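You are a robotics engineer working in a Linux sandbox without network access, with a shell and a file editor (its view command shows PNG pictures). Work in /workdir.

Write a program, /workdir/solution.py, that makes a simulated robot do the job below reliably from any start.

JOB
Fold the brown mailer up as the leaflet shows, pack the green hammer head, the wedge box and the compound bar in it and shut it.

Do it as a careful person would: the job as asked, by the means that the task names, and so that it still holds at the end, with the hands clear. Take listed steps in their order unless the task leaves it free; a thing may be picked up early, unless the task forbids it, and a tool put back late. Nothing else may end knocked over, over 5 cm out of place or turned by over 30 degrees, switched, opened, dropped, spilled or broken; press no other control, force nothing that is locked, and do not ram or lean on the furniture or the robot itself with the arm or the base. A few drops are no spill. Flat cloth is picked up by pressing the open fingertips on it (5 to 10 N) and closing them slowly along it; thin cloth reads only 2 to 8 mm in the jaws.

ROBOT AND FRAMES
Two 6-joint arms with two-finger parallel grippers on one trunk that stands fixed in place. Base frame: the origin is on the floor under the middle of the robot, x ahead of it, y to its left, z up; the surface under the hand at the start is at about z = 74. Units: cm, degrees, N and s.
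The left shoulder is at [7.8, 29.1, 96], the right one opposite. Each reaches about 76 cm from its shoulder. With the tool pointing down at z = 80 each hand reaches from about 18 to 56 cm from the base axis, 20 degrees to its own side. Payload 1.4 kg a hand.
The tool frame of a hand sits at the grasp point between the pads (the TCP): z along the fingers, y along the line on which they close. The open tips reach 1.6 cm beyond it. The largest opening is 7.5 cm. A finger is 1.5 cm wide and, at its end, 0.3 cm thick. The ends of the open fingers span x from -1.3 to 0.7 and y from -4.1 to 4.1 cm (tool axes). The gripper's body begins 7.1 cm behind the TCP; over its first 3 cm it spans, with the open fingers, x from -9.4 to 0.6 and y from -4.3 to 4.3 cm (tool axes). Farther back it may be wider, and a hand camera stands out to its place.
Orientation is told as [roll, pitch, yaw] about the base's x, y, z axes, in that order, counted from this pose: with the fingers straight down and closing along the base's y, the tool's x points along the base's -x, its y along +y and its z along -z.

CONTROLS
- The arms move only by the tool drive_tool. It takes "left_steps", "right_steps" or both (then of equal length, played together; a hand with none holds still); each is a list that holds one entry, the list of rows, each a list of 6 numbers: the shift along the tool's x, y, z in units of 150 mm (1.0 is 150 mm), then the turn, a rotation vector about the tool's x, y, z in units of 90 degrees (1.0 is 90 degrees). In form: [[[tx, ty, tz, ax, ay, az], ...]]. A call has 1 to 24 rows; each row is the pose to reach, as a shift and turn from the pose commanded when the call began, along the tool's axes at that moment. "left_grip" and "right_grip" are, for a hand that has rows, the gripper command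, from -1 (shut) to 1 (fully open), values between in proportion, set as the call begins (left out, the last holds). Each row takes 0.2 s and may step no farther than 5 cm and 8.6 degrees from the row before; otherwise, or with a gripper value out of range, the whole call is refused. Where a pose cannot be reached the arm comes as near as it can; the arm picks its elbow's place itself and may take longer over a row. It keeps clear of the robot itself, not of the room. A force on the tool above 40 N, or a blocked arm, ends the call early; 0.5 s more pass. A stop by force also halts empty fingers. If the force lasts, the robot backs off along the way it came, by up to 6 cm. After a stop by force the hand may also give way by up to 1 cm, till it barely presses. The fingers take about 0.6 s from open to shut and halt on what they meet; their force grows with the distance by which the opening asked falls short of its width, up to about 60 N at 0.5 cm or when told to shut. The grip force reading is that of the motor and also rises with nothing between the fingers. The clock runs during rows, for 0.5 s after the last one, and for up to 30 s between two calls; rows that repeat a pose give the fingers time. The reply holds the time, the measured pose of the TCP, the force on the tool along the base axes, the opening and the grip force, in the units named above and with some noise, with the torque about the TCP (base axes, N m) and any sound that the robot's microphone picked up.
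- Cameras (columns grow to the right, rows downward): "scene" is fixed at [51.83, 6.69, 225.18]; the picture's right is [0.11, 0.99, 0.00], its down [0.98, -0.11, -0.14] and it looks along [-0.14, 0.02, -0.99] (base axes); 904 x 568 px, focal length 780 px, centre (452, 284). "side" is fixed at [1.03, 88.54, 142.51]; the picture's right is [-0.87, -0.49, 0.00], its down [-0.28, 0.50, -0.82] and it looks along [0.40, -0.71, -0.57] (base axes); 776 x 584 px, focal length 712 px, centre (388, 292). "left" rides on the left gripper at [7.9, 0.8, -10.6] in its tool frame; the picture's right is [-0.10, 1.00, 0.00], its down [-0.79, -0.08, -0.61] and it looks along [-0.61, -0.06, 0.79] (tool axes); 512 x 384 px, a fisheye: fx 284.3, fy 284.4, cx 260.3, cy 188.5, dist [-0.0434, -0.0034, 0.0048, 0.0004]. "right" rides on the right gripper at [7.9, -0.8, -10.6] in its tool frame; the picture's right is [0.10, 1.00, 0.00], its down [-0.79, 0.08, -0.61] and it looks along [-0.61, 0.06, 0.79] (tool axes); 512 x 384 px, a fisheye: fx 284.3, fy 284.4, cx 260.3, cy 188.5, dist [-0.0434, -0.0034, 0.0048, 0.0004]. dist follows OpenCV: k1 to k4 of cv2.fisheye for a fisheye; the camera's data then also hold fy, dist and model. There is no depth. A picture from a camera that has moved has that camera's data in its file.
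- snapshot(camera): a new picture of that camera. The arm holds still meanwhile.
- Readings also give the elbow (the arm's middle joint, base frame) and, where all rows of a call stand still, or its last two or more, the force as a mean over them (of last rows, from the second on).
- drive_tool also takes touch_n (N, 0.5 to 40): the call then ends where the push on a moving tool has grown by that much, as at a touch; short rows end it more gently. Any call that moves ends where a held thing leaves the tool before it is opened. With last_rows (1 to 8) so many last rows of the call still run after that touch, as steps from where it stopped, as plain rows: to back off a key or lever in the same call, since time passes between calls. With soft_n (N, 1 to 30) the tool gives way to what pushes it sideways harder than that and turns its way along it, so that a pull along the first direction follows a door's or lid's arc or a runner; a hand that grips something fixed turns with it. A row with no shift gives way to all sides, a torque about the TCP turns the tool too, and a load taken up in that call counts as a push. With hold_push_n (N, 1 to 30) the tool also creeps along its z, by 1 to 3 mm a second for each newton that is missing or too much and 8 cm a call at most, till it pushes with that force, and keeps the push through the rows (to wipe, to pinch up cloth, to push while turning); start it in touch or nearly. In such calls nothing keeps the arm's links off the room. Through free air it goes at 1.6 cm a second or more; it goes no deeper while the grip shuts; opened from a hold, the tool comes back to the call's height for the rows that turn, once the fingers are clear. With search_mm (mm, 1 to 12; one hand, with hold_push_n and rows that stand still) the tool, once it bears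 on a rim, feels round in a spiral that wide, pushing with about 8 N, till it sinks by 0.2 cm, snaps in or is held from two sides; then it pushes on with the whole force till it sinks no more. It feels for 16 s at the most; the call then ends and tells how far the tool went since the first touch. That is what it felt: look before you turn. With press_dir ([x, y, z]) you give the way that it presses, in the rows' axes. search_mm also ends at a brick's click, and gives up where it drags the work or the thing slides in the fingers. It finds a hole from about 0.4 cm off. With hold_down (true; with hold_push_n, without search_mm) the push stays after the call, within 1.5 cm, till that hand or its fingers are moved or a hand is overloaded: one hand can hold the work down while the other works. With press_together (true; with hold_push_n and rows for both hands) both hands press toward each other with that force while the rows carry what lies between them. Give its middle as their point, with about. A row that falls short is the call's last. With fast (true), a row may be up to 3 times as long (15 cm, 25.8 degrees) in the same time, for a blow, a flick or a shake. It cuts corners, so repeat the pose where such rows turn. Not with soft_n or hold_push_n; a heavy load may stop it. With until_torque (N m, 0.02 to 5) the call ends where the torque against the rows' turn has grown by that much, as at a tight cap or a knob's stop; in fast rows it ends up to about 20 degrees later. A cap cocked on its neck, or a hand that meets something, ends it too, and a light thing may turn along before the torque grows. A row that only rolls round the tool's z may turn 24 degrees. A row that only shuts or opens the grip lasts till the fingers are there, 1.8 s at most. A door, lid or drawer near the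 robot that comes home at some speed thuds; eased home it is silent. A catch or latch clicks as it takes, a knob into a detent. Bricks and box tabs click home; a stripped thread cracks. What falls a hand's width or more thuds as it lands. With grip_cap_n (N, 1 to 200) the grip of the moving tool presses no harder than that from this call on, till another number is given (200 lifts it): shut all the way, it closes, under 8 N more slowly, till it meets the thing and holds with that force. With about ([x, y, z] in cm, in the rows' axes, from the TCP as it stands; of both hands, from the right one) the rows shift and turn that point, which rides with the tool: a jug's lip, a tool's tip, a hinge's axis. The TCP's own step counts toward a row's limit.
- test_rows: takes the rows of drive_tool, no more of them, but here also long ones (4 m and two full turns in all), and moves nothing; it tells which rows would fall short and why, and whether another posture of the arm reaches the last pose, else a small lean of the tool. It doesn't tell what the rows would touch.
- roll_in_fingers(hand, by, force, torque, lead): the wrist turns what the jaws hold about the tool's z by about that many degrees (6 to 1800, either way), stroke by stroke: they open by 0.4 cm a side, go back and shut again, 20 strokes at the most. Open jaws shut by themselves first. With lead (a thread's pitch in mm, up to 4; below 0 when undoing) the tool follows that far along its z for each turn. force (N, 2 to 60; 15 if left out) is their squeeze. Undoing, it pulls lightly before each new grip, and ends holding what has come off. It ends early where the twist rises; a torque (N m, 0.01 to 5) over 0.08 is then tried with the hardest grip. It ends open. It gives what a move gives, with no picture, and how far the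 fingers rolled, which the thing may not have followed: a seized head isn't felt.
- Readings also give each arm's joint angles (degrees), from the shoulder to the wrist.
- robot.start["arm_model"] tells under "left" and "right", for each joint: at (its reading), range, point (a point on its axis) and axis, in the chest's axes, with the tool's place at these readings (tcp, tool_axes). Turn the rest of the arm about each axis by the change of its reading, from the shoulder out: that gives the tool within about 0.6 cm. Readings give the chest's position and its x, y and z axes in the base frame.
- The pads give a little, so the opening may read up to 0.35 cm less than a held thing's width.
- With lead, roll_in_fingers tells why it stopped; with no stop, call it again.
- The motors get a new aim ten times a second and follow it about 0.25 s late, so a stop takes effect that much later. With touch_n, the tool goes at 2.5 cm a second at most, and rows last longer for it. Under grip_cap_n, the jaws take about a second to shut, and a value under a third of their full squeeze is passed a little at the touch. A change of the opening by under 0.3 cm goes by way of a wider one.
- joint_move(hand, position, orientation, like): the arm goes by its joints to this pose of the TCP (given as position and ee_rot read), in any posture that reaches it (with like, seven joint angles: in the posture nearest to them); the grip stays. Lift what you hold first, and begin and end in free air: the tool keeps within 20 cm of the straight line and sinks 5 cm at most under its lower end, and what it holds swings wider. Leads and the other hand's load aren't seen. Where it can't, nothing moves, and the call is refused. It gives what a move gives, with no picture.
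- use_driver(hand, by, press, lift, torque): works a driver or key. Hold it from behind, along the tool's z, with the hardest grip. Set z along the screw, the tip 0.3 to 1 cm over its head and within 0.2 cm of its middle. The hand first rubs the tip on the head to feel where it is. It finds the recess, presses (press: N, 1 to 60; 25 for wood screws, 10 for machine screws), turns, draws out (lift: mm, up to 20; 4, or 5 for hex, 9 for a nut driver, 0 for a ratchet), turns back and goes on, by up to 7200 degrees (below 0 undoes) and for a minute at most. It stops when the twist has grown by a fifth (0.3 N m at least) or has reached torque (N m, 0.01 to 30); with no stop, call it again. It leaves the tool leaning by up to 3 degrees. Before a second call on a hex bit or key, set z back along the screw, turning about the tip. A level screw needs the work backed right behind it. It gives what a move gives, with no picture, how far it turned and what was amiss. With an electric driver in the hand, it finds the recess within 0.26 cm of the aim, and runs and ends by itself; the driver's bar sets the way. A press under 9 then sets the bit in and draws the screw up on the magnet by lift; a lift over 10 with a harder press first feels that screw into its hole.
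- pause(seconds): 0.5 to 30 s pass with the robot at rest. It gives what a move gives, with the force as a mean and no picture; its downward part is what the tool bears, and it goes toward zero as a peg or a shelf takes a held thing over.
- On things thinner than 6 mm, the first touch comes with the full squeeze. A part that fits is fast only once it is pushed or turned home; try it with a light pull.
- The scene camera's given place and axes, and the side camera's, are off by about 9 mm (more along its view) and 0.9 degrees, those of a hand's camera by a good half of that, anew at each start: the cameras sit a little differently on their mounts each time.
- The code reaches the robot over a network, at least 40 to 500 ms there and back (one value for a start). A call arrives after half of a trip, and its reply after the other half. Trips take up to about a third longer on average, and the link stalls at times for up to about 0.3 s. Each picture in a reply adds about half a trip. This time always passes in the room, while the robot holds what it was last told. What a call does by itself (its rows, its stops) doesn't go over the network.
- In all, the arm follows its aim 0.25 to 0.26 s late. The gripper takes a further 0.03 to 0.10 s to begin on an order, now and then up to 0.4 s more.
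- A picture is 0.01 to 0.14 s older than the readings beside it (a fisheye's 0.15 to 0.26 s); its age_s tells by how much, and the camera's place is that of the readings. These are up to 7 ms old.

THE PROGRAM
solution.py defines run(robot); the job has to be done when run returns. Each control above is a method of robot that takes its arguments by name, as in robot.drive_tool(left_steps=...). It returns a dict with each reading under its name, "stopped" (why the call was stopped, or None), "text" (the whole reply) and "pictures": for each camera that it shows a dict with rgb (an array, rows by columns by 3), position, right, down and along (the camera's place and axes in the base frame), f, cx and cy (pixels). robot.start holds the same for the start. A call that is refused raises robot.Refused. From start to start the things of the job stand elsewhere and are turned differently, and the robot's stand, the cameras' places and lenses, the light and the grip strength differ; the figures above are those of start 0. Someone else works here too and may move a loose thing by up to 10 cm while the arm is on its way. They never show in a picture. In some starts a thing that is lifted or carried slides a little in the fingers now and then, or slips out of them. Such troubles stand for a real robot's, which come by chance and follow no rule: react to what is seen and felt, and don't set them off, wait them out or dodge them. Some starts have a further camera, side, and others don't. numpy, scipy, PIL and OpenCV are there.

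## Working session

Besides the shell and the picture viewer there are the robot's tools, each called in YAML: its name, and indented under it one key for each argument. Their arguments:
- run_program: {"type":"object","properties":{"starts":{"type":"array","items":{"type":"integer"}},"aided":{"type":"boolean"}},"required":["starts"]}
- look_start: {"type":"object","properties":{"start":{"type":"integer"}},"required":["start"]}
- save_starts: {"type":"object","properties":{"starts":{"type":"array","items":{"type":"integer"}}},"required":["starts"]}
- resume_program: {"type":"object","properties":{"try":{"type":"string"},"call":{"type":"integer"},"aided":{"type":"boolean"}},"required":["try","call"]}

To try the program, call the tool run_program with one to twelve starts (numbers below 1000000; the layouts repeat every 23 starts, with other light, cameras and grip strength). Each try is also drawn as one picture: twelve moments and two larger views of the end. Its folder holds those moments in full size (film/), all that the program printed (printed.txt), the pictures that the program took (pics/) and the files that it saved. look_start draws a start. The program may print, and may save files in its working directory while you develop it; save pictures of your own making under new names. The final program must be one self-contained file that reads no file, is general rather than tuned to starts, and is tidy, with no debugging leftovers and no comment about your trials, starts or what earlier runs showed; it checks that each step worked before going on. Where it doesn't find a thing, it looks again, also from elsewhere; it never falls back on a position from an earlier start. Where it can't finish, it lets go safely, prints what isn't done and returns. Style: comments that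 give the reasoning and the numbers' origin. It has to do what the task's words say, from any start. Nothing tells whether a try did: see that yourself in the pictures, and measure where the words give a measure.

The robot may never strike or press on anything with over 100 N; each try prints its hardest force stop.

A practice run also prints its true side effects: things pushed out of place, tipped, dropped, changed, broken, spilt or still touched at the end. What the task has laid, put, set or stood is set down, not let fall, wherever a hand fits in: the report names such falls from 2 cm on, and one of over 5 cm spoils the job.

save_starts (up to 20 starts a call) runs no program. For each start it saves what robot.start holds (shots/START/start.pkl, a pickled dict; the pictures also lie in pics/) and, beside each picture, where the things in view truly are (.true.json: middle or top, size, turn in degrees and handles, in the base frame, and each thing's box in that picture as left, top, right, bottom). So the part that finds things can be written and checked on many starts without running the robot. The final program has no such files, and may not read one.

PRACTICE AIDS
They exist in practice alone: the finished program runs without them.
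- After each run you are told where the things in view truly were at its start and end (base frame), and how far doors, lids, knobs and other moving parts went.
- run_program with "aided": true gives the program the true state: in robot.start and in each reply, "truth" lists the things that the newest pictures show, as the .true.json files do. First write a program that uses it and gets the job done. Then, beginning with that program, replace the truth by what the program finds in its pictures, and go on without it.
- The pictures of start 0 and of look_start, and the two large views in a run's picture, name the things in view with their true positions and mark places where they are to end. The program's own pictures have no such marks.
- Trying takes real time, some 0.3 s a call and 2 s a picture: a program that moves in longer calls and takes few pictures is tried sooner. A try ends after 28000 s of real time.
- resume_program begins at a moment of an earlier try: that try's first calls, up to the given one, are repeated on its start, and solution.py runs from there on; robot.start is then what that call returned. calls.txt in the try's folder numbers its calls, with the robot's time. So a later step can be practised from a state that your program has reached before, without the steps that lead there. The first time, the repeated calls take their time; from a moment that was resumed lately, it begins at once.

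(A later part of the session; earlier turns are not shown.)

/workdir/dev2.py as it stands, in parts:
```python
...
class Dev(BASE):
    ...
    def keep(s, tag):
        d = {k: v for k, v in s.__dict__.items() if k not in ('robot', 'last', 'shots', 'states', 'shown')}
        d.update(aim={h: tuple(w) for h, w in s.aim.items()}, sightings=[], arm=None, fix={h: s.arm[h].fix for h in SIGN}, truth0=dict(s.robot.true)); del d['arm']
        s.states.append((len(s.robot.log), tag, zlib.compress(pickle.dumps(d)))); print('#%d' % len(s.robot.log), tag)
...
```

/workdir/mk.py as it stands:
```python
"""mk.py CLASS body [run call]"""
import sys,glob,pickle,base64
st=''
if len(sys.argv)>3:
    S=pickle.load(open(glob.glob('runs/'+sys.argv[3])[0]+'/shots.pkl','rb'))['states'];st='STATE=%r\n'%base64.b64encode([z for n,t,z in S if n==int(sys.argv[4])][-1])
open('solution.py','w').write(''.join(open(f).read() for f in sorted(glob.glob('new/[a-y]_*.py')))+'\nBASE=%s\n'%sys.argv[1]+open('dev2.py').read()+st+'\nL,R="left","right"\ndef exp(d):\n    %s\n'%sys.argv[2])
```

```bash
cd /workdir; cat new/a_kin.py new/b_body.py new/c_arm.py new/d_card.py
```

```text
import re
from collections import namedtuple
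from contextlib import suppress
from functools import cached_property
from itertools import product

import cv2
import numpy as np
from numpy.linalg import norm
from scipy import ndimage
from scipy.spatial.distance import cdist
from scipy.spatial.transform import Rotation

U, V, UP = np.eye(3)
ZERO = np.zeros(3)
RAD = np.pi / 180
TABLE = 74.0
OTHER = {"left": "right", "right": "left"}
DOWN = np.diag([-1.0, 1.0, -1.0])
SIGN = {"left": 1.0, "right": -1.0}
FOOT = {hand: np.array([6, 30 * s, 91.9]) for hand, s in SIGN.items()}
Q_LOW = np.array([-148.0, -88, 2, -88, 2, -118])
Q_HIGH = np.array([173.0, 118, 175, 88, 178, 118])
Q_HOME = np.array([0.0, 0, 90, 0, 90, 0])


def vec(*parts):
    return np.array(parts, float)


def unit(v):
    return v / norm(v)


def sin(degrees):
    return np.sin(degrees * RAD)


def cos(degrees):
    return np.cos(degrees * RAD)


def wrap(degrees):
    return (degrees + 180) % 360 - 180


def heading(v):
    return np.degrees(np.arctan2(v[1], v[0]))


def spin(rotation):
    return cv2.Rodrigues(np.asarray(rotation, float) * RAD)[0]


def turn(axis, degrees):
    return spin(np.multiply(axis, degrees))


def rotvec(R):
    return Rotation.from_matrix(R).as_rotvec(degrees=True)


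def midway(a, b, t):
    return a[0] + t * (b[0] - a[0]), spin(rotvec(b[1] @ a[1].T) * t) @ a[1]


def from_rpy(rpy):
    return Rotation.from_euler("xyz", rpy, degrees=True).as_matrix() @ DOWN


def to_rpy(R):
    return Rotation.from_matrix(R @ DOWN).as_euler("xyz", degrees=True)


def stages(first, last, step):
    return np.linspace(first, last, int(abs(last - first) / step + 0.99) + 1)[1:]


def blend(x, table):
    values = np.array(list(table.values()), float)
    return np.apply_along_axis(lambda column: np.interp(x, list(table), column), 0, values)


def grip(side=0, front=0, camera=-90, swing=0):
    return turn(UP, -swing) @ turn(U, front) @ turn(V, side) @ turn(UP, camera - 180) @ DOWN


def mirrored(hand, axes, yaw=-90):
    return turn(UP, yaw) * [-SIGN[hand], 1, 1] @ axes * [1, -SIGN[hand], 1]


def chain(hand, q):
    s = SIGN[hand]
    y = 30 * s
    points = np.array([[6, y, 91.9], [8, y, 96], [8, y, 122.4], [32.5, y, 128.4], [39.9, y, 128.4], [43.43, y, 128.4]])
    axes = np.array([[0, 0, -s], [0, 1, 0], [0, 1, 0], [0, 1, 0], [0, 0, s], [-s, 0, 0]])
    R, t = np.eye(3), np.zeros(3)
    P, A = [], []
    for p, a, d in zip(points, axes, np.asarray(q) - Q_HOME):
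        P.append(R @ p + t)
        A.append(R @ a)
        r = turn(a, d)
        t = t + R @ (p - r @ p)
        R = R @ r
    return R @ [56.53, y, 124.0] + t, R @ np.array([[0, 0, 1.0], [0, 1, 0], [-1, 0, 0]]), np.array(P), np.array(A)


def joints_for(hand, p, R):
    s = SIGN[hand]
    w = p - R @ [4.4, 0, 16.63] - [6, 30 * s, 96]
    az = np.degrees(np.arctan2(w[1], w[0]))
    M = turn([0, 0, 1], -az) @ R
    z = M[:, 2]
    swing = np.degrees(np.arcsin(np.clip(z[1], -1, 1)))
    pitch = np.degrees(np.arctan2(-z[2], z[0]))
    N = turn([0, 0, 1], -swing) @ turn([0, 1, 0], -pitch) @ M
    roll = np.degrees(np.arctan2(N[2, 1], N[1, 1]))
    r = np.hypot(w[0], w[1]) - 2 - 7.4 * np.cos(np.radians(pitch))
    h = w[2] + 7.4 * np.sin(np.radians(pitch))
    a, b, d = 26.4, np.hypot(24.5, 6), np.hypot(r, h)
    if d >= a + b or d < 2:
        return None
    q2 = 90 - np.degrees(np.arctan2(h, r) + np.arccos((a * a + d * d - b * b) / (2 * a * d)))
    q3 = 180 - np.degrees(np.arccos((a * a + b * b - d * d) / (2 * a * b)) - np.arctan2(6, 24.5))
    return np.array([-s * az, q2, q3, pitch - q2 - q3 + 90, 90 + s * swing, -s * roll])


def margin(hand, p, R):
    q = joints_for(hand, p, R)
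    if q is None:
        return -99.0
    return min((q - Q_LOW).min(), (Q_HIGH - q).min(), q[2] - 20)


def beads(first, last, radius):
    count = int(norm(np.subtract(last, first)) / max(radius, 0.8)) + 2
    return [(*centre, radius) for centre in np.linspace(first, last, count)]


FINGER = np.array([(-0.1, 0.1, 1.1, 0.5), *beads((0, 0.2, 0.3), (0, 0.4, -2), 0.6), *beads((-0.9, 0.1, 0.4), (-8.6, 0.3, -6), 0.6),
                   *beads((-0.5, 0.7, -3), (-0.5, 1.3, -6), 1.1), *beads((-1.9, 0.3, -2), (-6.5, 0.6, -6), 1.0),
                   *beads((-2.2, 0.7, -4), (-3.6, 1, -6), 1.2)])
PALM = np.array([*beads((-0.8, 3, -8.5), (-8, 3, -8.5), 1.6), *beads((-0.8, 0, -8.5), (-8, 0, -8.5), 1.6),
                 *beads((-0.8, -3, -8.5), (-8, -3, -8.5), 1.6), *beads((-4.5, 0, -12), (-4.5, 0, -15), 3.1),
                 *beads((9, 1, -12), (9, -1, -12), 1.7), *beads((0, 0, -12), (8, 0, -12), 0.7)])
LINKS = [np.array(link) for link in (
    beads((2, 0, -1), (0, 0, 2), 2.9),
    beads((5.2, 0, 4.3), (7.6, 0, 7.3), 3.6) + beads((2.1, 0, 3.9), (7.4, 0, 3.5), 2.4) + beads((0.4, -1.8, 0.5), (0.4, 1.8, 0.5), 3.6),
    beads((5, 0, 3.4), (25.2, 0, 0.3), 4.1),
    beads((0, 0, 0), (26, 0, 0), 5.2))]


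def carried(balls, p, R):
    return np.c_[p + balls[:, :3] @ R.T, balls[:, 3]]


def hand_balls(p, R, width):
    finger = FINGER + (0, width / 2, 0, 0)
    return carried(np.vstack([finger, finger * (1, -1, 1, 1), PALM]), p, R)


def arm_balls(hand, q, width):
    p, R, P, A = chain(hand, q)
    wrist = np.stack([R[:, 2], np.cross(A[4], R[:, 2]) * SIGN[hand], A[4] * SIGN[hand]], 1)
    balls = [hand_balls(p, R, width), carried(LINKS[0], P[4], wrist)]
    for link, k in zip(LINKS[1:], (3, 2, 1)):
        along = unit(P[k + 1] - P[k])
        balls.append(carried(link, P[k], np.stack([along, A[3], np.cross(along, A[3])], 1)))
    return np.vstack(balls)


def gap(balls, others):
    return (cdist(balls[:, :3], others[:, :3]) - balls[:, 3:] - others[:, 3]).min()


def trunk_gap(balls):
    upper, fore = len(LINKS[3]), len(LINKS[2])
    x, y, z, r = balls[:-upper - fore].T
    plate = np.hypot(np.maximum(x - 16, 0), np.maximum(z - 89.2, 0))
    foot = np.sqrt((x - 5) ** 2 + (abs(y) - 30) ** 2 + np.maximum(abs(z - 90) - 6, 0) ** 2) - 6
    return min((np.minimum(plate, foot) - r).min(), gap(balls[:2 * len(FINGER) + len(PALM)], balls[-upper:]) + 2)


TIP = {"left": np.array([-0.1, 0, 1.45]), "right": np.array([-0.1, 0, 1.58])}
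STIFFNESS = np.array([72, 72, 72, 13, 12, 10]) * RAD
SAG = np.array([0, 0.04, 0.04, 0.3, 0.3, 0])


def posture(hand, tip, R, width):
    return arm_balls(hand, joints_for(hand, tip - R @ TIP[hand], R), width)


def leeway(hand, tip, R):
    spare = margin(hand, tip - R @ TIP[hand], R) / 4
    return spare if spare < 0 else min(spare, trunk_gap(posture(hand, tip, R, 4)))


def sag(hand, q):
    p, R, P, A = chain(hand, q)
    masses = [(1.4, (P[1] + P[2]) / 2), (1.0, (P[2] + P[3]) / 2), (0.45, 0.2 * P[3] + 0.8 * P[4] + 5 * SIGN[hand] * A[4]),
              (0.4, P[5]), (0.7, p + R @ [-4.2, 0, -9.5])]
    torque = np.zeros(6)
    for k, (m, c) in enumerate(masses, 2):
        r = c - P[:k]
        torque[:k] += 0.0981 * m * (r[:, 0] * A[:k, 1] - r[:, 1] * A[:k, 0])
    return SAG * torque


class Trouble(Exception):
    pass


def require(condition, otherwise):
    if not condition:
        raise Trouble(otherwise)


class Arm:
    def __init__(self, hand):
        self.hand = hand
        self.fix = np.zeros(11)
        self.foot = FOOT[hand]

    def real(self, p, R):
        q = joints_for(self.hand, p, R)
        p, R, _, _ = chain(self.hand, q + self.fix[:6] + sag(self.hand, q))
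        B = spin([*self.fix[9:], 0])
        return self.foot + self.fix[6:9] + B @ (p - self.foot), B @ R

    def read(self, p, R, push=None):
        B = spin([*self.fix[9:], 0]).T
        q = joints_for(self.hand, self.foot + B @ (p - self.foot - self.fix[6:9]), B @ R)
        if q is None:
            raise Trouble(f"the {self.hand} hand does not reach {p.round(1)}")
        q = q - self.fix[:6] - sag(self.hand, q)
        if push is not None:
            p, R, P, A = chain(self.hand, q)
            q = q + (np.cross(A, p + R @ TIP[self.hand] - P) @ push[:3] + A @ push[3:]) / 100 / STIFFNESS
        inside = np.clip(q, Q_LOW + 1, Q_HIGH - 1)
        require(abs(q - inside).max() < 15, f"the {self.hand} arm's joints do not go to {q.round(0)}")
        if (q != inside).any():
            p, R = chain(self.hand, q)[:2]
            q, tip = inside, p + R @ TIP[self.hand]
            for _ in range(3):
                p, R, P, A = chain(self.hand, q)
                q[:3] += np.linalg.solve(np.cross(A, tip - P)[:3].T, tip - p - R @ TIP[self.hand]) / RAD
        return chain(self.hand, q)[:2]


Way = namedtuple("Way", "place axes wrench step", defaults=(np.zeros(6), 2.5))


class Rig:
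    jaws = dict.fromkeys(SIGN, 7.5)

    def __init__(self, robot):
        self.robot = robot
        self.last = robot.start
        self.arm = {h: Arm(h) for h in SIGN}
        self.order, self.aim, self.clicks = {}, {}, 0
        self.forget(SIGN)

    def forget(self, hands):
        for h in hands:
            self.order[h], self.aim[h] = self.reading(h), Way(*self.tip(h))

    def reading(self, h):
        return np.array(self.last[h + "_position"]), from_rpy(self.last[h + "_ee_rot"])

    def opening(self, h):
        return self.last[h + "_gripper_width"]

    def tip(self, h):
        p, R = self.arm[h].real(*self.reading(h))
        return p + R @ TIP[h], R

    def load(self, h):
        q = joints_for(h, *self.reading(h))
        p, R, P, A = chain(h, q)
        J = np.cross(A, p + R @ TIP[h] - P) / 100
        torque = (joints_for(h, *self.order[h]) - q) * STIFFNESS - A @ self.aim[h].wrench[3:] / 100
        return np.linalg.lstsq(J / STIFFNESS[:, None] ** 0.5, torque / STIFFNESS ** 0.5, rcond=None)[0]

    def balls(self, h):
        return posture(h, *self.tip(h), self.opening(h))

    def call(self, hands, control, **arguments):
        try:
            self.last = control(**arguments)
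        except self.robot.Refused as refusal:
            raise Trouble(str(refusal)) from None
        self.clicks += self.last["text"].count("click")
        if self.last["stopped"] or "out of reach" in self.last["text"]:
            self.forget(SIGN if self.last["stopped"] else hands)
            raise Trouble(self.last["stopped"] or "a pose was out of reach")

    def jump(self, h, way):
        p, R = self.arm[h].read(way.place - way.axes @ TIP[h], way.axes)
        self.call([h], self.robot.joint_move, hand=h, position=p.tolist(), orientation=to_rpy(R).tolist())
        self.order[h] = p, R
        self.aim[h] = Way(way.place, way.axes)

    def between(self, h, a, b, t):
        place, R = midway(a, b, t)
        return self.arm[h].read(place - R @ TIP[h], R, a.wrench + t * (b.wrench - a.wrench))

    def move(self, paths, width=None, rest=0, **options):
        paths = {h: [self.aim[h], *path] for h, path in paths.items()}
        poses = {h: [] for h in paths}
        for k in range(1, max(map(len, paths.values()))):
            legs = {h: (path[min(k - 1, len(path) - 1)], path[min(k, len(path) - 1)]) for h, path in paths.items()}
            n = max(1, *(int(norm(b.place - a.place) / b.step + 0.95) for a, b in legs.values()),
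                    *(int(norm((b.wrench - a.wrench)[:3]) / 6 + 0.95) for a, b in legs.values()))
            while True:
                rows = {h: [self.between(h, a, b, i / n) for i in range(1, n + 1)] for h, (a, b) in legs.items()}
                size = max(max(norm(q - p) / 4.8, norm(rotvec(R.T @ S)) / 8.4) for h in rows
                           for (p, R), (q, S) in zip([[self.order[h], *poses[h]][-1], *rows[h]], rows[h]))
                if size <= 1:
                    break
                n = int(n * size) + 1
            for h in rows:
                poses[h] += rows[h]
        for h in poses:
            poses[h] += [poses[h][-1] if poses[h] else self.order[h]] * rest
        aims = {**self.aim, **{h: path[-1] for h, path in paths.items()}}
        self.jaws = {**self.jaws, **{h: width for h in poses if width is not None}}
        self.drive(poses, {**options, **{h + "_grip": width / 3.75 - 1 for h in poses if width is not None}})
        self.aim = aims

    def drive(self, poses, options, patience=2):
        while count := max(map(len, poses.values())):
            steps = {h + "_steps": [[np.r_[S.T @ (p - q) / 15, rotvec(S.T @ R) / 90].tolist() for p, R in poses[h][:24]]]
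                     for h, (q, S) in self.order.items() if h in poses}
            both = {h: poses.get(h, [self.order[h]] * count) for h in SIGN}
            try:
                self.call(poses, self.robot.drive_tool, **steps, **options)
            except Trouble as trouble:
                jolt = re.search(r"row (\d+) \((\w+) hand\): the (force on the tool|held thing left)", str(trouble))
                if not (jolt and patience) or "held" in jolt[3] and self.jaws[jolt[2]] == 0:
                    raise
                row, patience = int(jolt[1]) - 1, patience - 1
                options.pop("grip_cap_n", None)
                poses = {h: [midway(self.order[h], rows[row], t / 5) for t in range(1, 5)] + rows[row:] for h, rows in both.items()}
            else:
                self.order.update({h: rows[:24][-1] for h, rows in poses.items()})
                poses = {h: rows[24:] for h, rows in poses.items()}


CARD = 0.28
Panel = namedtuple("Panel", "parent hinge axis outline")


def cut_blank():
    def wide(*corners):
        return [*corners, *[(-u, v) for u, v in corners[::-1]]]

    def tall(*corners):
        return [*[(u, -v) for u, v in corners], *corners[::-1]]

    def add(name, parent, hinge, axis, outline, mirror=(1, 1)):
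        outline = (np.array(outline, float) * mirror)[::mirror[0] * mirror[1]]
        panels[name] = Panel(parent, vec(*hinge, 0) * (*mirror, 1), axis * mirror[0], outline)

    panels = {}
    add("floor", None, (0, 0), U, wide((10.32, -6.15), (10.32, 6.15)))
    add("front", "floor", (0, -6.15), -U, wide((0.5, -11.85), (1.1, -12.85), (10, -12.85), (10, -6.15)))
    add("back", "floor", (0, 6.15), U, wide((10, 6.15), (10, 12.88)))
    add("lid", "back", (0, 12.88), U, wide((9.2, 12.88), (9.2, 24.86)))
    add("flap", "lid", (0, 24.86), U, wide((8.75, 24.86), (8.7, 29.2), (8.1, 30.45), (6.8, 31)))
    ear = [(10, 6.5), (15.4, 6.55), (15.75, 6.9), (15.75, 11), (13.4, 12.45), (10, 12.6)]
    for side, s in (("right", 1), ("left", -1)):
        add(side + " front ear", "front", (10, 0), -V, ear, (s, -1))
        add(side + " back ear", "back", (10, 0), -V, ear, (s, 1))
        add(side + " wall", "floor", (10.32, 0), -V, tall((10.32, 6.3), (17.02, 6.3)), (s, 1))
        add(side + " rim", side + " wall", (17.02, 0), -V, tall((17.02, 5.87), (17.7, 5.87)), (s, 1))
        add(side + " liner", side + " rim", (17.7, 0), -V,
            tall((17.7, 5.87), (24.25, 5.6), (24.25, 4.45), (24.6, 4.3), (24.6, 2.2), (24.25, 2.05)), (s, 1))
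        add(side + " wing", "lid", (9.2, 0), -V,
            [(9.2, 13.15), (10.3, 13.4), (11.45, 13.9), (13.17, 15.45), (15, 18.3), (15, 22.2), (9.2, 24.15)], (s, 1))
    return panels


def stake_edges():
    rows = []
    for k, panel in enumerate(PANELS.values()):
        for a, b in zip(panel.outline, np.roll(panel.outline, -1, 0)):
            (du, dv), count = unit(b - a), int(norm(b - a) / 0.7)
            rows += [(k, *(a + (b - a) * (i + 0.5) / count), 0, dv, -du, 0) for i in range(count)]
    rows = np.array(rows)
    return rows[:, 0].astype(int), rows[:, 1:4], rows[:, 4:]


def draw_blank():
    sheet = np.full((700, 700), 255, np.uint8)
    for k, panel in enumerate(PANELS.values()):
        cv2.fillPoly(sheet, [np.int32((panel.outline * 10 + 350) * 16)], k, shift=4)
    return sheet


PANELS = cut_blank()
NAMES = list(PANELS)
EDGE_PANEL, EDGE_POINT, EDGE_OUT = stake_edges()
SHEET = draw_blank()
FLAT = dict.fromkeys(["x", "y", "z", "roll", "pitch", "yaw", *NAMES[1:]], 0.0)


def panel_at(u, v):
    return SHEET[np.clip(v * 10 + 350.5, 0, 699).astype(int), np.clip(u * 10 + 350.5, 0, 699).astype(int)]


def frames(box):
    R = {"floor": turn(U, box["roll"]) @ turn(V, box["pitch"]) @ turn(UP, box["yaw"])}
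    t = {"floor": vec(box["x"], box["y"], box["z"] + TABLE + CARD / 2)}
    for name in NAMES[1:]:
        parent, hinge, axis, _ = PANELS[name]
        R[name] = R[parent] @ turn(axis, box[name])
        t[name] = t[parent] + (R[parent] - R[name]) @ hinge
    return np.array(list(R.values())), np.array(list(t.values()))


def posed(box, panel=EDGE_PANEL, points=EDGE_POINT):
    R, t = frames(box)
    return t[panel] + np.einsum("nij,nj->ni", R[panel], points)


def first_hit(R, t, eye, rays):
    start, way = np.einsum("kji,kj->ki", R, eye - t)[:, None], rays @ R
    far = -start[..., 2] / (way[..., 2] + 1e-9)
    u, v = (start[..., k] + far * way[..., k] for k in (0, 1))
    far[(panel_at(u, v) != np.arange(len(R))[:, None]) | (far < 0)] = np.inf
    return far.argmin(0), far.min(0)
```

```bash
cd /workdir; sed -i "s/('robot', 'last', 'shots', 'states', 'shown')/('robot', 'last', 'shots', 'states', 'shown', 'note', 'pack')/" dev2.py; python3 mk.py Folder "peek(d);d.pack=0;d.fold()" 055_start2 205; grep -n '^#' runs/055_start2/notes.txt
```

```text
7:#53 set_aside wedge box
10:#68 set_aside compound bar
13:#83 lay_out (40.0, -4.0, -86.0)
21:#168 raise_front
31:#205 crease_front
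34:#219 raise_back
41:#251 crease_back
44:#277 fold_ears left
50:#331 fold_ears right
56:#379 lock_side right
69:#425 lock_side right
78:#464 lock_side right
87:#506 lock_side right
96:#549 lock_side right
```

resume_program:
  try: "055_start2"
  call: 205
  aided: true

```text
start 2: the program ran to its end; ended at 499 s after 315 calls; force stops 2, the hardest at 40 N; side effects: post box right side is still touched; post box right inner is still touched; post box front is still touched; picture: runs/068_start2/film.png
truly, at the start (base frame, cm): brown mailer middle [44.7, 27.4, 74.1], turned 124.0 degrees; green hammer head middle [39.2, 56.4, 75.1], turned 12.0 degrees; brown mailer inside top [44.3, 27.2, 74.3], turned 124.0 degrees; wedge box middle [36.9, -20.6, 74.9], turned -179.0 degrees; compound bar middle [56.5, -10.0, 74.9], turned 89.0 degrees; brown mailer right lid wing middle [22.4, 26.6, 74.1], turned to 0.0 degrees (shut 90.0, open 0.0); brown mailer right back ear middle [29.8, 32.8, 74.1], turned to 0.0 degrees (shut 90.0, open 0.0); brown mailer left lid wing middle [35.5, 7.1, 74.1], turned to 0.0 degrees (shut 90.0, open 0.0); brown mailer lid middle [29.0, 16.9, 74.1], turned to -0.0 degrees (shut 90.0, open 0.0); brown mailer back wall middle [36.7, 22.1, 74.1], turned to -0.0 degrees (shut 90.0, open 0.0); brown mailer tuck flap middle [21.5, 11.9, 74.1], turned to -0.0 degrees (shut 90.0, open 0.0); brown mailer right outer wall middle [37.0, 38.8, 74.1], turned to 0.0 degrees (shut 90.0, open 0.0); brown mailer right wall top middle [35.0, 41.8, 74.1], turned to 0.0 degrees (shut 90.0, open 0.0); brown mailer right inner wall middle [33.0, 44.8, 74.1], turned to 0.0 degrees (shut 90.0, open 0.0); brown mailer left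 back ear middle [44.0, 11.6, 74.1], turned to 0.0 degrees (shut 90.0, open 0.0); brown mailer right front ear middle [45.3, 43.2, 74.1], turned to -0.0 degrees (shut 90.0, open 0.0)
truly, at the end (base frame, cm): brown mailer middle [32.2, -22.0, 97.0], turned -76.0 degrees; green hammer head middle [39.2, 56.4, 75.1], turned 12.0 degrees; brown mailer inside top [32.6, -21.9, 96.9], turned -76.0 degrees; wedge box middle [39.8, -39.8, 74.9], turned 162.0 degrees; compound bar middle [51.9, -39.6, 74.9], turned -13.0 degrees; brown mailer right front ear middle [33.7, -33.3, 97.1], turned to 88.5 degrees (shut 90.0, open 0.0); brown mailer right inner wall middle [37.3, -30.0, 97.7], turned to 89.9 degrees (shut 90.0, open 0.0); brown mailer right outer wall middle [36.6, -32.0, 94.8], turned to 85.2 degrees (shut 90.0, open 0.0); brown mailer right wall top middle [38.9, -32.9, 97.5], turned to 37.1 degrees (shut 90.0, open 0.0); brown mailer right back ear middle [39.6, -29.9, 93.3], turned to 88.5 degrees (shut 90.0, open 0.0); brown mailer front wall middle [29.2, -25.7, 102.7], turned to 81.1 degrees (shut 90.0, open 0.0); brown mailer back wall middle [39.3, -19.9, 96.2], turned to 81.1 degrees (shut 90.0, open 0.0); brown mailer right lid wing middle [48.7, -31.5, 97.3], turned to 0.5 degrees (shut 90.0, open 0.0); brown mailer lid middle [46.1, -21.3, 102.5], turned to -0.2 degrees (shut 90.0, open 0.0); brown mailer left front ear middle [29.1, -15.5, 106.3], turned to 79.2 degrees (shut 90.0, open 0.0); brown mailer left back ear middle [35.1, -11.8, 102.5], turned to 75.9 degrees (shut 90.0, open 0.0)
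truly, parts that move: brown mailer right lid wing turns from 90 (shut) to 0 (open) degrees: 0 at the start, 0 to 0.6 on the way, 0.5 at the end; brown mailer right back ear turns from 90 (shut) to 0 (open) degrees: 0 at the start, -8.8 to 142.8 on the way, 88.5 at the end; brown mailer left lid wing turns from 90 (shut) to 0 (open) degrees: 0 at the start, 0 to 1.5 on the way, 1.5 at the end; brown mailer lid turns from 90 (shut) to 0 (open) degrees: -0 at the start, -0.2 to 8.8 on the way, -0.2 at the end; brown mailer back wall turns from 90 (shut) to 0 (open) degrees: -0 at the start, -0 to 140.6 on the way, 81.1 at the end; brown mailer tuck flap turns from 90 (shut) to 0 (open) degrees: -0 at the start, -0 to 0.7 on the way, 0.5 at the end; brown mailer right outer wall turns from 90 (shut) to 0 (open) degrees: 0 at the start, 0 to 90.5 on the way, 85.2 at the end; brown mailer right wall top turns from 90 (shut) to 0 (open) degrees: 0 at the start, -0.1 to 60.9 on the way, 37.1 at the end
FAIL lock the right side Trouble('the mailer does not look as it should') [('fold', 1641), ('achieve', 1617), ('see', 1710), ('see', 798), ('require', 215)]
```

```bash
cd /workdir; cat new/e_view.py new/f_eyes.py
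```

```text
XS, YS = np.arange(-5.0, 95), np.arange(-75.0, 76)
Match = namedtuple("Match", "panel point pixel normal offset quality outer")


class View:
    def __init__(self, name, picture, cast):
        self.name, self.cast = name, cast
        self.given = np.array(picture["position"]), np.stack([picture[k] for k in ("right", "down", "along")], 1)
        self.place, self.axes = self.given
        self.focus = vec(picture["f"], picture.get("fy", picture["f"]))
        self.middle = vec(picture["cx"], picture["cy"])
        self.angles = np.linspace(0, 1.45, 1500)
        self.radii = np.tan(self.angles)
        if picture.get("model") == "fisheye":
            self.radii = self.angles * np.polyval([*picture["dist"][::-1], 1], self.angles ** 2)
        red, green, blue = np.log(cv2.GaussianBlur(np.float32(picture["rgb"]), (0, 0), 0.7) + 4).transpose(2, 0, 1)
        self.warm = red - blue - np.float32(cast[0])
        self.green = green - (red + blue) / 2 - np.float32(cast[1])
        self.light = (red + green) / 2
        self.card = np.clip(self.warm / 0.4 - 0.35, 0, 1) * (self.green < 0.3) * (self.light > np.log(14))
        self.clear = np.ones_like(self.card)

    def project(self, points):
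        d = (points - self.place) @ self.axes
        off = np.hypot(d[..., 0], d[..., 1]) + 1e-9
        radius = np.interp(np.arctan2(off, d[..., 2]), self.angles, self.radii)
        return self.middle + self.focus * d[..., :2] * (radius / off)[..., None]

    def rays(self, pixels):
        d = (pixels - self.middle) / self.focus
        radius = norm(d, axis=1) + 1e-9
        angle = np.interp(radius, self.radii, self.angles)
        return np.c_[d * (np.sin(angle) / radius)[:, None], np.cos(angle)] @ self.axes.T

    def ground(self, pixels, height):
        rays = self.rays(pixels)
        return self.place + rays * (TABLE + height - self.place[2]) / np.minimum(rays[:, 2:], -0.01)

    def hide(self, balls):
        ahead = (balls[:, :3] - self.place) @ self.axes[:, 2]
        far = norm(balls[:, :3] - self.place, axis=1)
        seen = (far > balls[:, 3] + 2.5) & (ahead > 0.15 * far)
        sizes = self.focus[0] * 1.1 * (balls[seen, 3] + 0.15) / far[seen] + 3
        for centre, size in zip(self.project(balls[seen, :3]), sizes):
            cv2.circle(self.clear, centre.round().astype(int).tolist(), int(size), 0, -1)

    @cached_property
    def vote(self):
        return np.where(self.card > 0.7, 1, -self.clear).astype(np.float32)

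    def patches(self, centre):
        step = 0.75 * self.focus[0] / norm(centre - self.place)
        pixels = np.stack(np.meshgrid(*(np.arange(1, size - 1, step) for size in self.card.shape[::-1])), -1)
        vote = sample(self.vote, pixels)
        pixels = pixels[ndimage.binary_dilation(vote > 0, iterations=5) & (abs(vote) > 0.3)]
        pixels = pixels[norm(np.cross(self.rays(pixels), centre + 5 * UP - self.place), axis=1) < 38]
        return self.place, self.rays(pixels), sample(self.vote, pixels) > 0, sample(self.light, pixels)

    def match(self, box, reach):
        R, t = frames(box)
        points, face = posed(box), R[EDGE_PANEL, :, 2]
        out = np.einsum("nij,nj->ni", R[EDGE_PANEL], EDGE_OUT)
        far = norm(points - self.place, axis=1)[:, None]
        across = np.cross(np.cross(out, face), (points - self.place) / far)
        broadside = norm(across, axis=1)
        across *= (np.sign((across * out).sum(1)) / (broadside + 1e-9))[:, None]
        skin = CARD / 2 * np.sign((across * face).sum(1))[:, None]
        rim, size = points + skin * face, far / self.focus[0]
        hidden = first_hit(R, t, self.place, (points - self.place) / far)[1] < far[:, 0] - 0.25
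        behind, depth = first_hit(R, t, self.place, (rim + 2.5 * size * across - self.place) / far)
        outer = np.isinf(depth) & np.isinf(first_hit(R, t, self.place, rim + 5 * size * across - self.place)[1])
        inner = np.isfinite(depth) & (abs((R[behind, :, 2] * face).sum(1)) < 0.9) & (depth > far[:, 0] - 2)
        pixel = self.project(rim)
        normal = self.project(rim + size * across) - pixel
        normal /= norm(normal, axis=1)[:, None] + 1e-9
        keep = ~hidden & (outer | inner) & (broadside > 0.3) & (abs(sample(self.vote, pixel + 3 * normal)) > 0.01)
        pixel, normal, outer = pixel[keep], normal[keep], outer[keep]

        steps = np.arange(-reach - 4, reach + 5)
        line = pixel[:, None] + steps[:, None] * normal[:, None]
        card, light, clear = (sample(image, line) for image in (self.card, self.light, self.clear))
        slope = np.where(outer[:, None], card[:, 2:-4] - card[:, 4:-2], abs(light[:, 2:-4] - light[:, 4:-2]) * 4)
        before, peak, after = slope[:, :-2], slope[:, 1:-1], slope[:, 2:]
        right = card[:, 2:-6] * np.where(outer[:, None], (1 - card[:, 7:-1]) * clear[:, 7:-1], card[:, 7:-1])
        quality = right * np.clip(peak / 0.4, 0, 1) ** 2 * (peak >= before) * (peak > after)
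        best = np.arange(len(pixel)), (quality * np.exp(-(steps[4:-4] / reach) ** 2)).argmax(1)
        offset = steps[4:-4] + np.clip((after - before) / (4 * peak - 2 * before - 2 * after + 1e-6), -0.5, 0.5)
        return Match(EDGE_PANEL[keep], (EDGE_POINT + skin * UP)[keep], pixel + offset[best][:, None] * normal,
                     normal, offset[best], quality[best], outer)

    def misfit(self, box, match):
        return ((self.project(posed(box, match.panel, match.point)) - match.pixel) * match.normal).sum(1)


def sample(image, pixels):
    return ndimage.map_coordinates(image, np.moveaxis(pixels, -1, 0)[::-1], order=1)


def grid(xs, ys, height=0):
    return np.stack(np.broadcast_arrays(xs[:, None], ys, TABLE + height), -1)


def search(vote, xs, ys, shape, radius, rim, yaws):
    step = xs[1] - xs[0]
    span, border = np.arange(-int(radius / step), int(radius / step) + 1) * step, 2 * round(rim / step) + 1
    found = []
    for yaw in yaws:
        u, v, _ = np.moveaxis(grid(span, span) @ turn(UP, yaw), -1, 0)
        inside = np.float32(shape(u, v))
        pattern = 2 * inside - cv2.dilate(inside, cv2.getStructuringElement(cv2.MORPH_ELLIPSE, (border, border)))
        score = cv2.filter2D(np.float32(vote), -1, pattern / (pattern * inside).sum(), borderType=cv2.BORDER_CONSTANT)
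        i, j = np.unravel_index(score.argmax(), score.shape)
        found.append((score[i, j], xs[i], ys[j], float(yaw)))
    return max(found)


def search_blank(views, yaws):
    vote = sum(sample(view.vote, view.project(grid(XS, YS))) for view in views) / len(views)
    score, x, y, yaw = search(vote, XS, YS, lambda u, v: panel_at(u, v) < 255, 34, 2, yaws)
    return score, {**FLAT, "x": x, "y": y, "yaw": yaw}


def search_thing(views, thing, xs, ys, free):
    def shape(u, v):
        return np.clip(np.minimum(thing.length / 2 - abs(u), thing.width / 2 - abs(v)) / 0.6 + 0.5, 0, 1)

    def layer(view, height):
        pixels = view.project(grid(xs, ys, height))
        warm, green, light, clear = (sample(image, pixels) for image in (view.warm, view.green, view.light, view.clear))
        bright = light - cv2.GaussianBlur(light * clear, (0, 0), 4 / step) / (cv2.GaussianBlur(clear, (0, 0), 4 / step) + 1e-6)
        return ndimage.grey_closing(np.float32(thing.tint(warm, green, bright)), round(1.3 / step)), clear

    votes, seen, step = 0, 0.1, xs[1] - xs[0]
    for view in views:
        vote, clear = np.minimum(layer(view, thing.foot), layer(view, thing.height))
        votes, seen = votes + clear * vote, seen + clear
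    vote = votes / seen * sample(free, (grid(xs, ys) - (XS[0], YS[0], 0))[..., 1::-1])
    return search(cv2.GaussianBlur(vote, (0, 0), 1), xs, ys, shape, 6, 1, range(0, 180, 3))


def blotches(patches, box):
    R, t = frames(box)
    total = 0
    for eye, rays, card, light in patches:
        panel, far = first_hit(R, t, eye, rays)
        both = card & np.isfinite(far)
        panel, light = panel[both], light[both]
        shade = np.bincount(panel, light, len(R)) / (np.bincount(panel, None, len(R)) + 1e-9)
        total += (card != np.isfinite(far)).sum() + 0.7 * np.minimum(((light - shade[panel]) / 0.35) ** 2, 1).sum()
    return total


def fit_panels(patches, box, expected, loose, unsure):
    def cost(trial):
        return blotches(patches, trial) + sum(min(abs(trial[k] - expected[k]) / (2 if k in unsure else 1), 25) for k in loose)

    def vary(key, values):
        nonlocal box, least
        better = False
        for trial in [{**box, key: value} for value in values]:
            if (value := cost(trial)) < least:
                box, least, better = trial, value, True
        return better

    least = cost(box)
    for scale, nudged, swept in ((2, [], []), (0.5, [], unsure), (0.7, loose, unsure), (0.25, loose, [])):
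        steps = {**POSE, **dict.fromkeys(nudged, 8)}
        while any([vary(k, box[k] + vec(-scale, scale) * steps[k]) for k in steps]):
            pass
        for key in swept:
            vary(key, np.arange(0.0, 121, 12))
    return least, box


def fit_edges(views, box, doubt, reaches=(6, 4, 3)):
    keys, scale, expected = list(doubt), np.array(list(doubt.values()), float), box
    for reach in reaches:
        matches = [view.match(box, reach) for view in views]

        def misfit(trial):
            return np.concatenate([view.misfit(trial, match) for view, match in zip(views, matches)])

        error = misfit(box)
        trust = np.concatenate([m.quality * np.where(m.outer, 1, 0.3) for m in matches])
        J = np.stack([(misfit({**box, k: box[k] + 0.01 * doubt[k]}) - error) / 0.01 for k in keys], 1)
        strain = np.array([box[k] - expected[k] for k in keys]) / scale
        change = np.zeros(len(keys))
        for width in reach * vec(0.6, 0.4, 0.3, 0.25, 0.25):
            weight = 0.2 * trust / (1 + ((error + J @ change) / width) ** 2) ** 2
            change = -np.linalg.solve(J.T * weight @ J + np.eye(len(keys)), J.T * weight @ error + strain)
        box = {**box, **{k: box[k] + d for k, d in zip(keys, change * scale)}}
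    return box


Sighting = namedtuple("Sighting", "view place axes placing")
LEANS = [(0, 0, -90), (0, 30, -90), (5, 25, -160), (32, 20, -150), (55, 0, -90), (25, -15, -45),
         (55, 0, 0), (30, 30, 0), (25, 5, 40), (0, 0, 0), (40, 10, -10)]
ARM_DOUBT = vec(2, 2, 2, 2, 2, 2, 1, 1, 1, 1, 1)
POSE = dict(x=2, y=2, yaw=4)


class Eyes(Rig):
    pincher = None

    def __init__(self, robot):
        super().__init__(robot)
        pictures = robot.start["pictures"]
        self.fixed = [name for name in pictures if name not in SIGN]
        self.mount = {name: np.zeros(6) for name in pictures}
        self.cast = dict.fromkeys(pictures, vec(-0.12, 0.01))
        self.bracket = {}
        for h in SIGN:
            (p, R), (c, C) = self.reading(h), View(h, pictures[h], self.cast[h]).given
            self.bracket[h] = R.T @ (c - p), R.T @ C
        self.sightings, self.placings = [], []
        self.box, self.unsure, self.fast = dict(FLAT), {}, dict.fromkeys(NAMES[1:], 0.0)

    @property
    def centre(self):
        return vec(self.box["x"], self.box["y"], TABLE)

    def locate(self, view):
        c, C = view.given
        if view.name in SIGN:
            offset, axes = self.bracket[view.name]
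            p, R = self.arm[view.name].real(c - C @ axes.T @ offset, C @ axes.T)
            c, C = p + R @ offset, R @ axes
        view.place, view.axes = c + C @ self.mount[view.name][:3], C @ spin(self.mount[view.name][3:])

    def shoot(self, *cameras):
        replies = {name: self.robot.snapshot(camera=name) for name in cameras}
        self.clicks += sum(reply["text"].count("click") for reply in replies.values())
        views = [View(name, reply["pictures"][name], self.cast[name]) for name, reply in replies.items()]
        for view in views:
            self.locate(view)
            view.hide(np.vstack([self.balls(h) for h in SIGN]))
        return views

    def park(self, *hands):
        for h in hands:
            way = Way(vec(34, 30 * SIGN[h], 96), mirrored(h, grip(30, 14)))
            if norm(self.aim[h].place - way.place) > 0.1:
                self.jump(h, way)

    def balance(self, view, box):
        span = np.arange(-30.0, 31)
        spots = grid(span, span, -TABLE)[panel_at(span[:, None], span) < 255]
        pixels = view.project(posed(box, np.zeros(len(spots), int), spots))
        pixels = pixels[sample(view.card * view.clear, pixels) > 0.3]
        if len(pixels) > 300:
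            self.cast[view.name] = view.cast + [np.median(sample(view.warm, pixels)) - 0.65, np.median(sample(view.green, pixels)) - 0.055]

    def sight(self, view):
        box = search_blank([view], self.box["yaw"] + np.arange(-9, 10, 3))[1]
        box = fit_edges([view], box, dict(x=3, y=3, z=2, roll=5, pitch=5, yaw=5), (16, 10, 6, 4, 3, 3) if view.name in SIGN else (6, 4, 3, 3))
        match = view.match(box, 3)
        found = match.point[(match.quality > 0.3) & (abs(match.offset) < 1.2)]
        if len(found) > 85 and np.linalg.eigvalsh(np.cov(found[:, :2].T))[0] > 36:
            R, t = (part[0] for part in frames(box))
            self.sightings.append(Sighting(view, R.T @ (view.place - t), R.T @ view.axes, len(self.placings) - 1))
            self.balance(view, box)

    def adjust(self):
        def misfit(numbers):
            fixes, mounts, placings = np.split(numbers * scale, [22, 22 + 6 * len(self.mount)])
            for h, fix in zip(SIGN, fixes.reshape(2, 11)):
                self.arm[h].fix = fix
            self.mount, self.placings = dict(zip(self.mount, mounts.reshape(-1, 6))), list(placings.reshape(-1, 3))
            errors = [numbers[:-placings.size]]
            for view, place, axes, placing in self.sightings:
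                self.locate(view)
                x, y, yaw = self.placings[placing]
                place, axes = vec(x, y, TABLE + CARD / 2) + turn(UP, yaw) @ place, turn(UP, yaw) @ axes
                lever = 14 * UP if view.name in SIGN else (vec(x, y, TABLE) - place) @ axes
                errors += [(place - view.place + (axes - view.axes) @ lever) / 0.08, cv2.Rodrigues(axes @ view.axes.T)[0].ravel() / RAD / 0.25]
            return np.concatenate(errors)

        scale = np.r_[ARM_DOUBT, ARM_DOUBT, np.repeat([0.5 if name in SIGN else 0.9 for name in self.mount], 6), np.ones(3 * len(self.placings))]
        numbers = np.concatenate([*(arm.fix for arm in self.arm.values()), *self.mount.values(), *self.placings]) / scale
        for _ in range(3):
            error = misfit(numbers)
            J = np.stack([(misfit(numbers + nudge) - error) / 0.01 for nudge in 0.01 * np.eye(len(numbers))], 1)
            weight, priors = np.ones(len(error)), len(error) - 6 * len(self.sightings)
            for _ in range(12):
                change = -np.linalg.solve(J.T * weight @ J + 1e-6 * np.eye(len(numbers)), J.T * weight @ error)
                strays = ((error + J @ change)[priors:].reshape(-1, 6) ** 2).sum(1)
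                weight[priors:] = np.repeat(1 / (1 + strays / 12), 6)
            numbers = numbers + change
        misfit(numbers)
        self.box.update(zip(POSE, self.placings[-1]))
        return strays

    def viewpoint(self, h, R):
        tips = np.array(list(product(range(24, 52, 3), SIGN[h] * np.arange(-9, 36, 3), (84, 89, 94))))
        rays = (posed(self.box)[::8] - tips[:, None]) @ R + TIP[h] - self.bracket[h][0]
        forward, aside = (np.degrees(np.arctan2(-rays[..., k], rays[..., 2])) for k in (0, 1))
        worth = ((forward > 3) & (forward < 36 + abs(aside) / 2) & (abs(aside) < 48)).mean(1) - 0.012 * tips[:, 2] - 0.002 * abs(aside.mean(1))
        other = self.balls(OTHER[h])
        for tip in tips[np.argsort(-worth)[:150]]:
            if leeway(h, tip, R) > 3:
                balls = posture(h, tip, R, self.opening(h))
                if gap(balls, other) > 4 and (balls[:, 0] + balls[:, 3]).max() < 52:
                    return Way(tip, R)

    def find_blank(self):
        self.park(*SIGN)
        views = self.shoot(*self.fixed, *SIGN)
        box = search_blank(views, range(-180, 180, 4))[1]
        self.box = fit_edges(views, box, POSE, (10, 6, 4, 3))
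        return views

    def calibrate(self, leans):
        for _ in range(3):
            known = len(self.sightings)
            views = self.find_blank()
            self.placings.append([self.box[k] for k in POSE])
            for view in views:
                self.sight(view)
            for h in SIGN:
                for lean in leans:
                    if way := self.viewpoint(h, mirrored(h, grip(*lean))):
                        with suppress(Trouble):
                            self.jump(h, way)
                            self.sight(*self.shoot(h))
                self.park(h)
            before, after = (fit_edges(some, self.box, POSE, (10, 6, 3)) for some in (views[:len(self.fixed)], self.shoot(*self.fixed)))
            if max(abs(before[k] - after[k]) for k in POSE) > 0.4:
                del self.sightings[known:]
                continue
            good = [s.view.name for s, stray in zip(self.sightings, self.adjust()) if stray < 40]
            self.note("calibrated", len(self.sightings), *map(good.count, self.mount))
            self.trusted = [name for name in self.mount if name in good]
            if min(map(good.count, SIGN)) >= 5:
                return
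        raise Trouble("the hand cameras do not find the flat mailer")

    def expect(self, angles):
        self.unsure = {**{name: self.box[name] for name in angles}, **self.unsure}
        self.fast = {name: angle for name, angle in self.fast.items() if name not in angles}
        self.box.update(angles)

    def read_box(self, views):
        patches = [view.patches(self.centre) for view in views]
        loose = [name for name in NAMES[1:] if name not in self.fast]
        unsure = [name for name in loose if name in self.unsure or name == "back"]
        starts = [{**self.box, **self.fast}, {**self.box, **self.unsure, **self.fast}][:1 + (len(self.unsure) > 1)]
        box = min((fit_panels(patches, start, self.box, loose, unsure) for start in starts), key=lambda fit: fit[0])[1]
        box = fit_edges(views, box, {"x": 0.6, "y": 0.6, "yaw": 1.5, **{name: 6 if name in unsure else 2 for name in NAMES[1:]}})
        found = np.concatenate([((m.quality > 0.2) & (abs(m.offset) < 2))[m.outer] for m in (view.match(box, 3) for view in views)])
        return found.sum() / (len(found) + 5), box

    def see(self, busy=None):
        idle = [h for h in SIGN if h not in (self.pincher, busy)]
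        self.park(*idle)
        views = self.shoot(*(name for name in self.fixed if name in self.trusted), *idle)
        self.cost, box = self.read_box(views)
        if self.cost < 0.6:
            self.expect({name: self.box[name] for name in NAMES[1:] if not self.fast.get(name)})
            for h in idle:
                self.jump(h, Way(vec(30, 22 * SIGN[h], 100), mirrored(h, grip(22, 22))))
                views += self.shoot(h)
                self.park(h)
            self.note("again", self.cost)
            self.cost, box = self.read_box(views)
        require(self.cost > 0.42, "the mailer does not look as it should")
        self.box, self.unsure = box, {}
```

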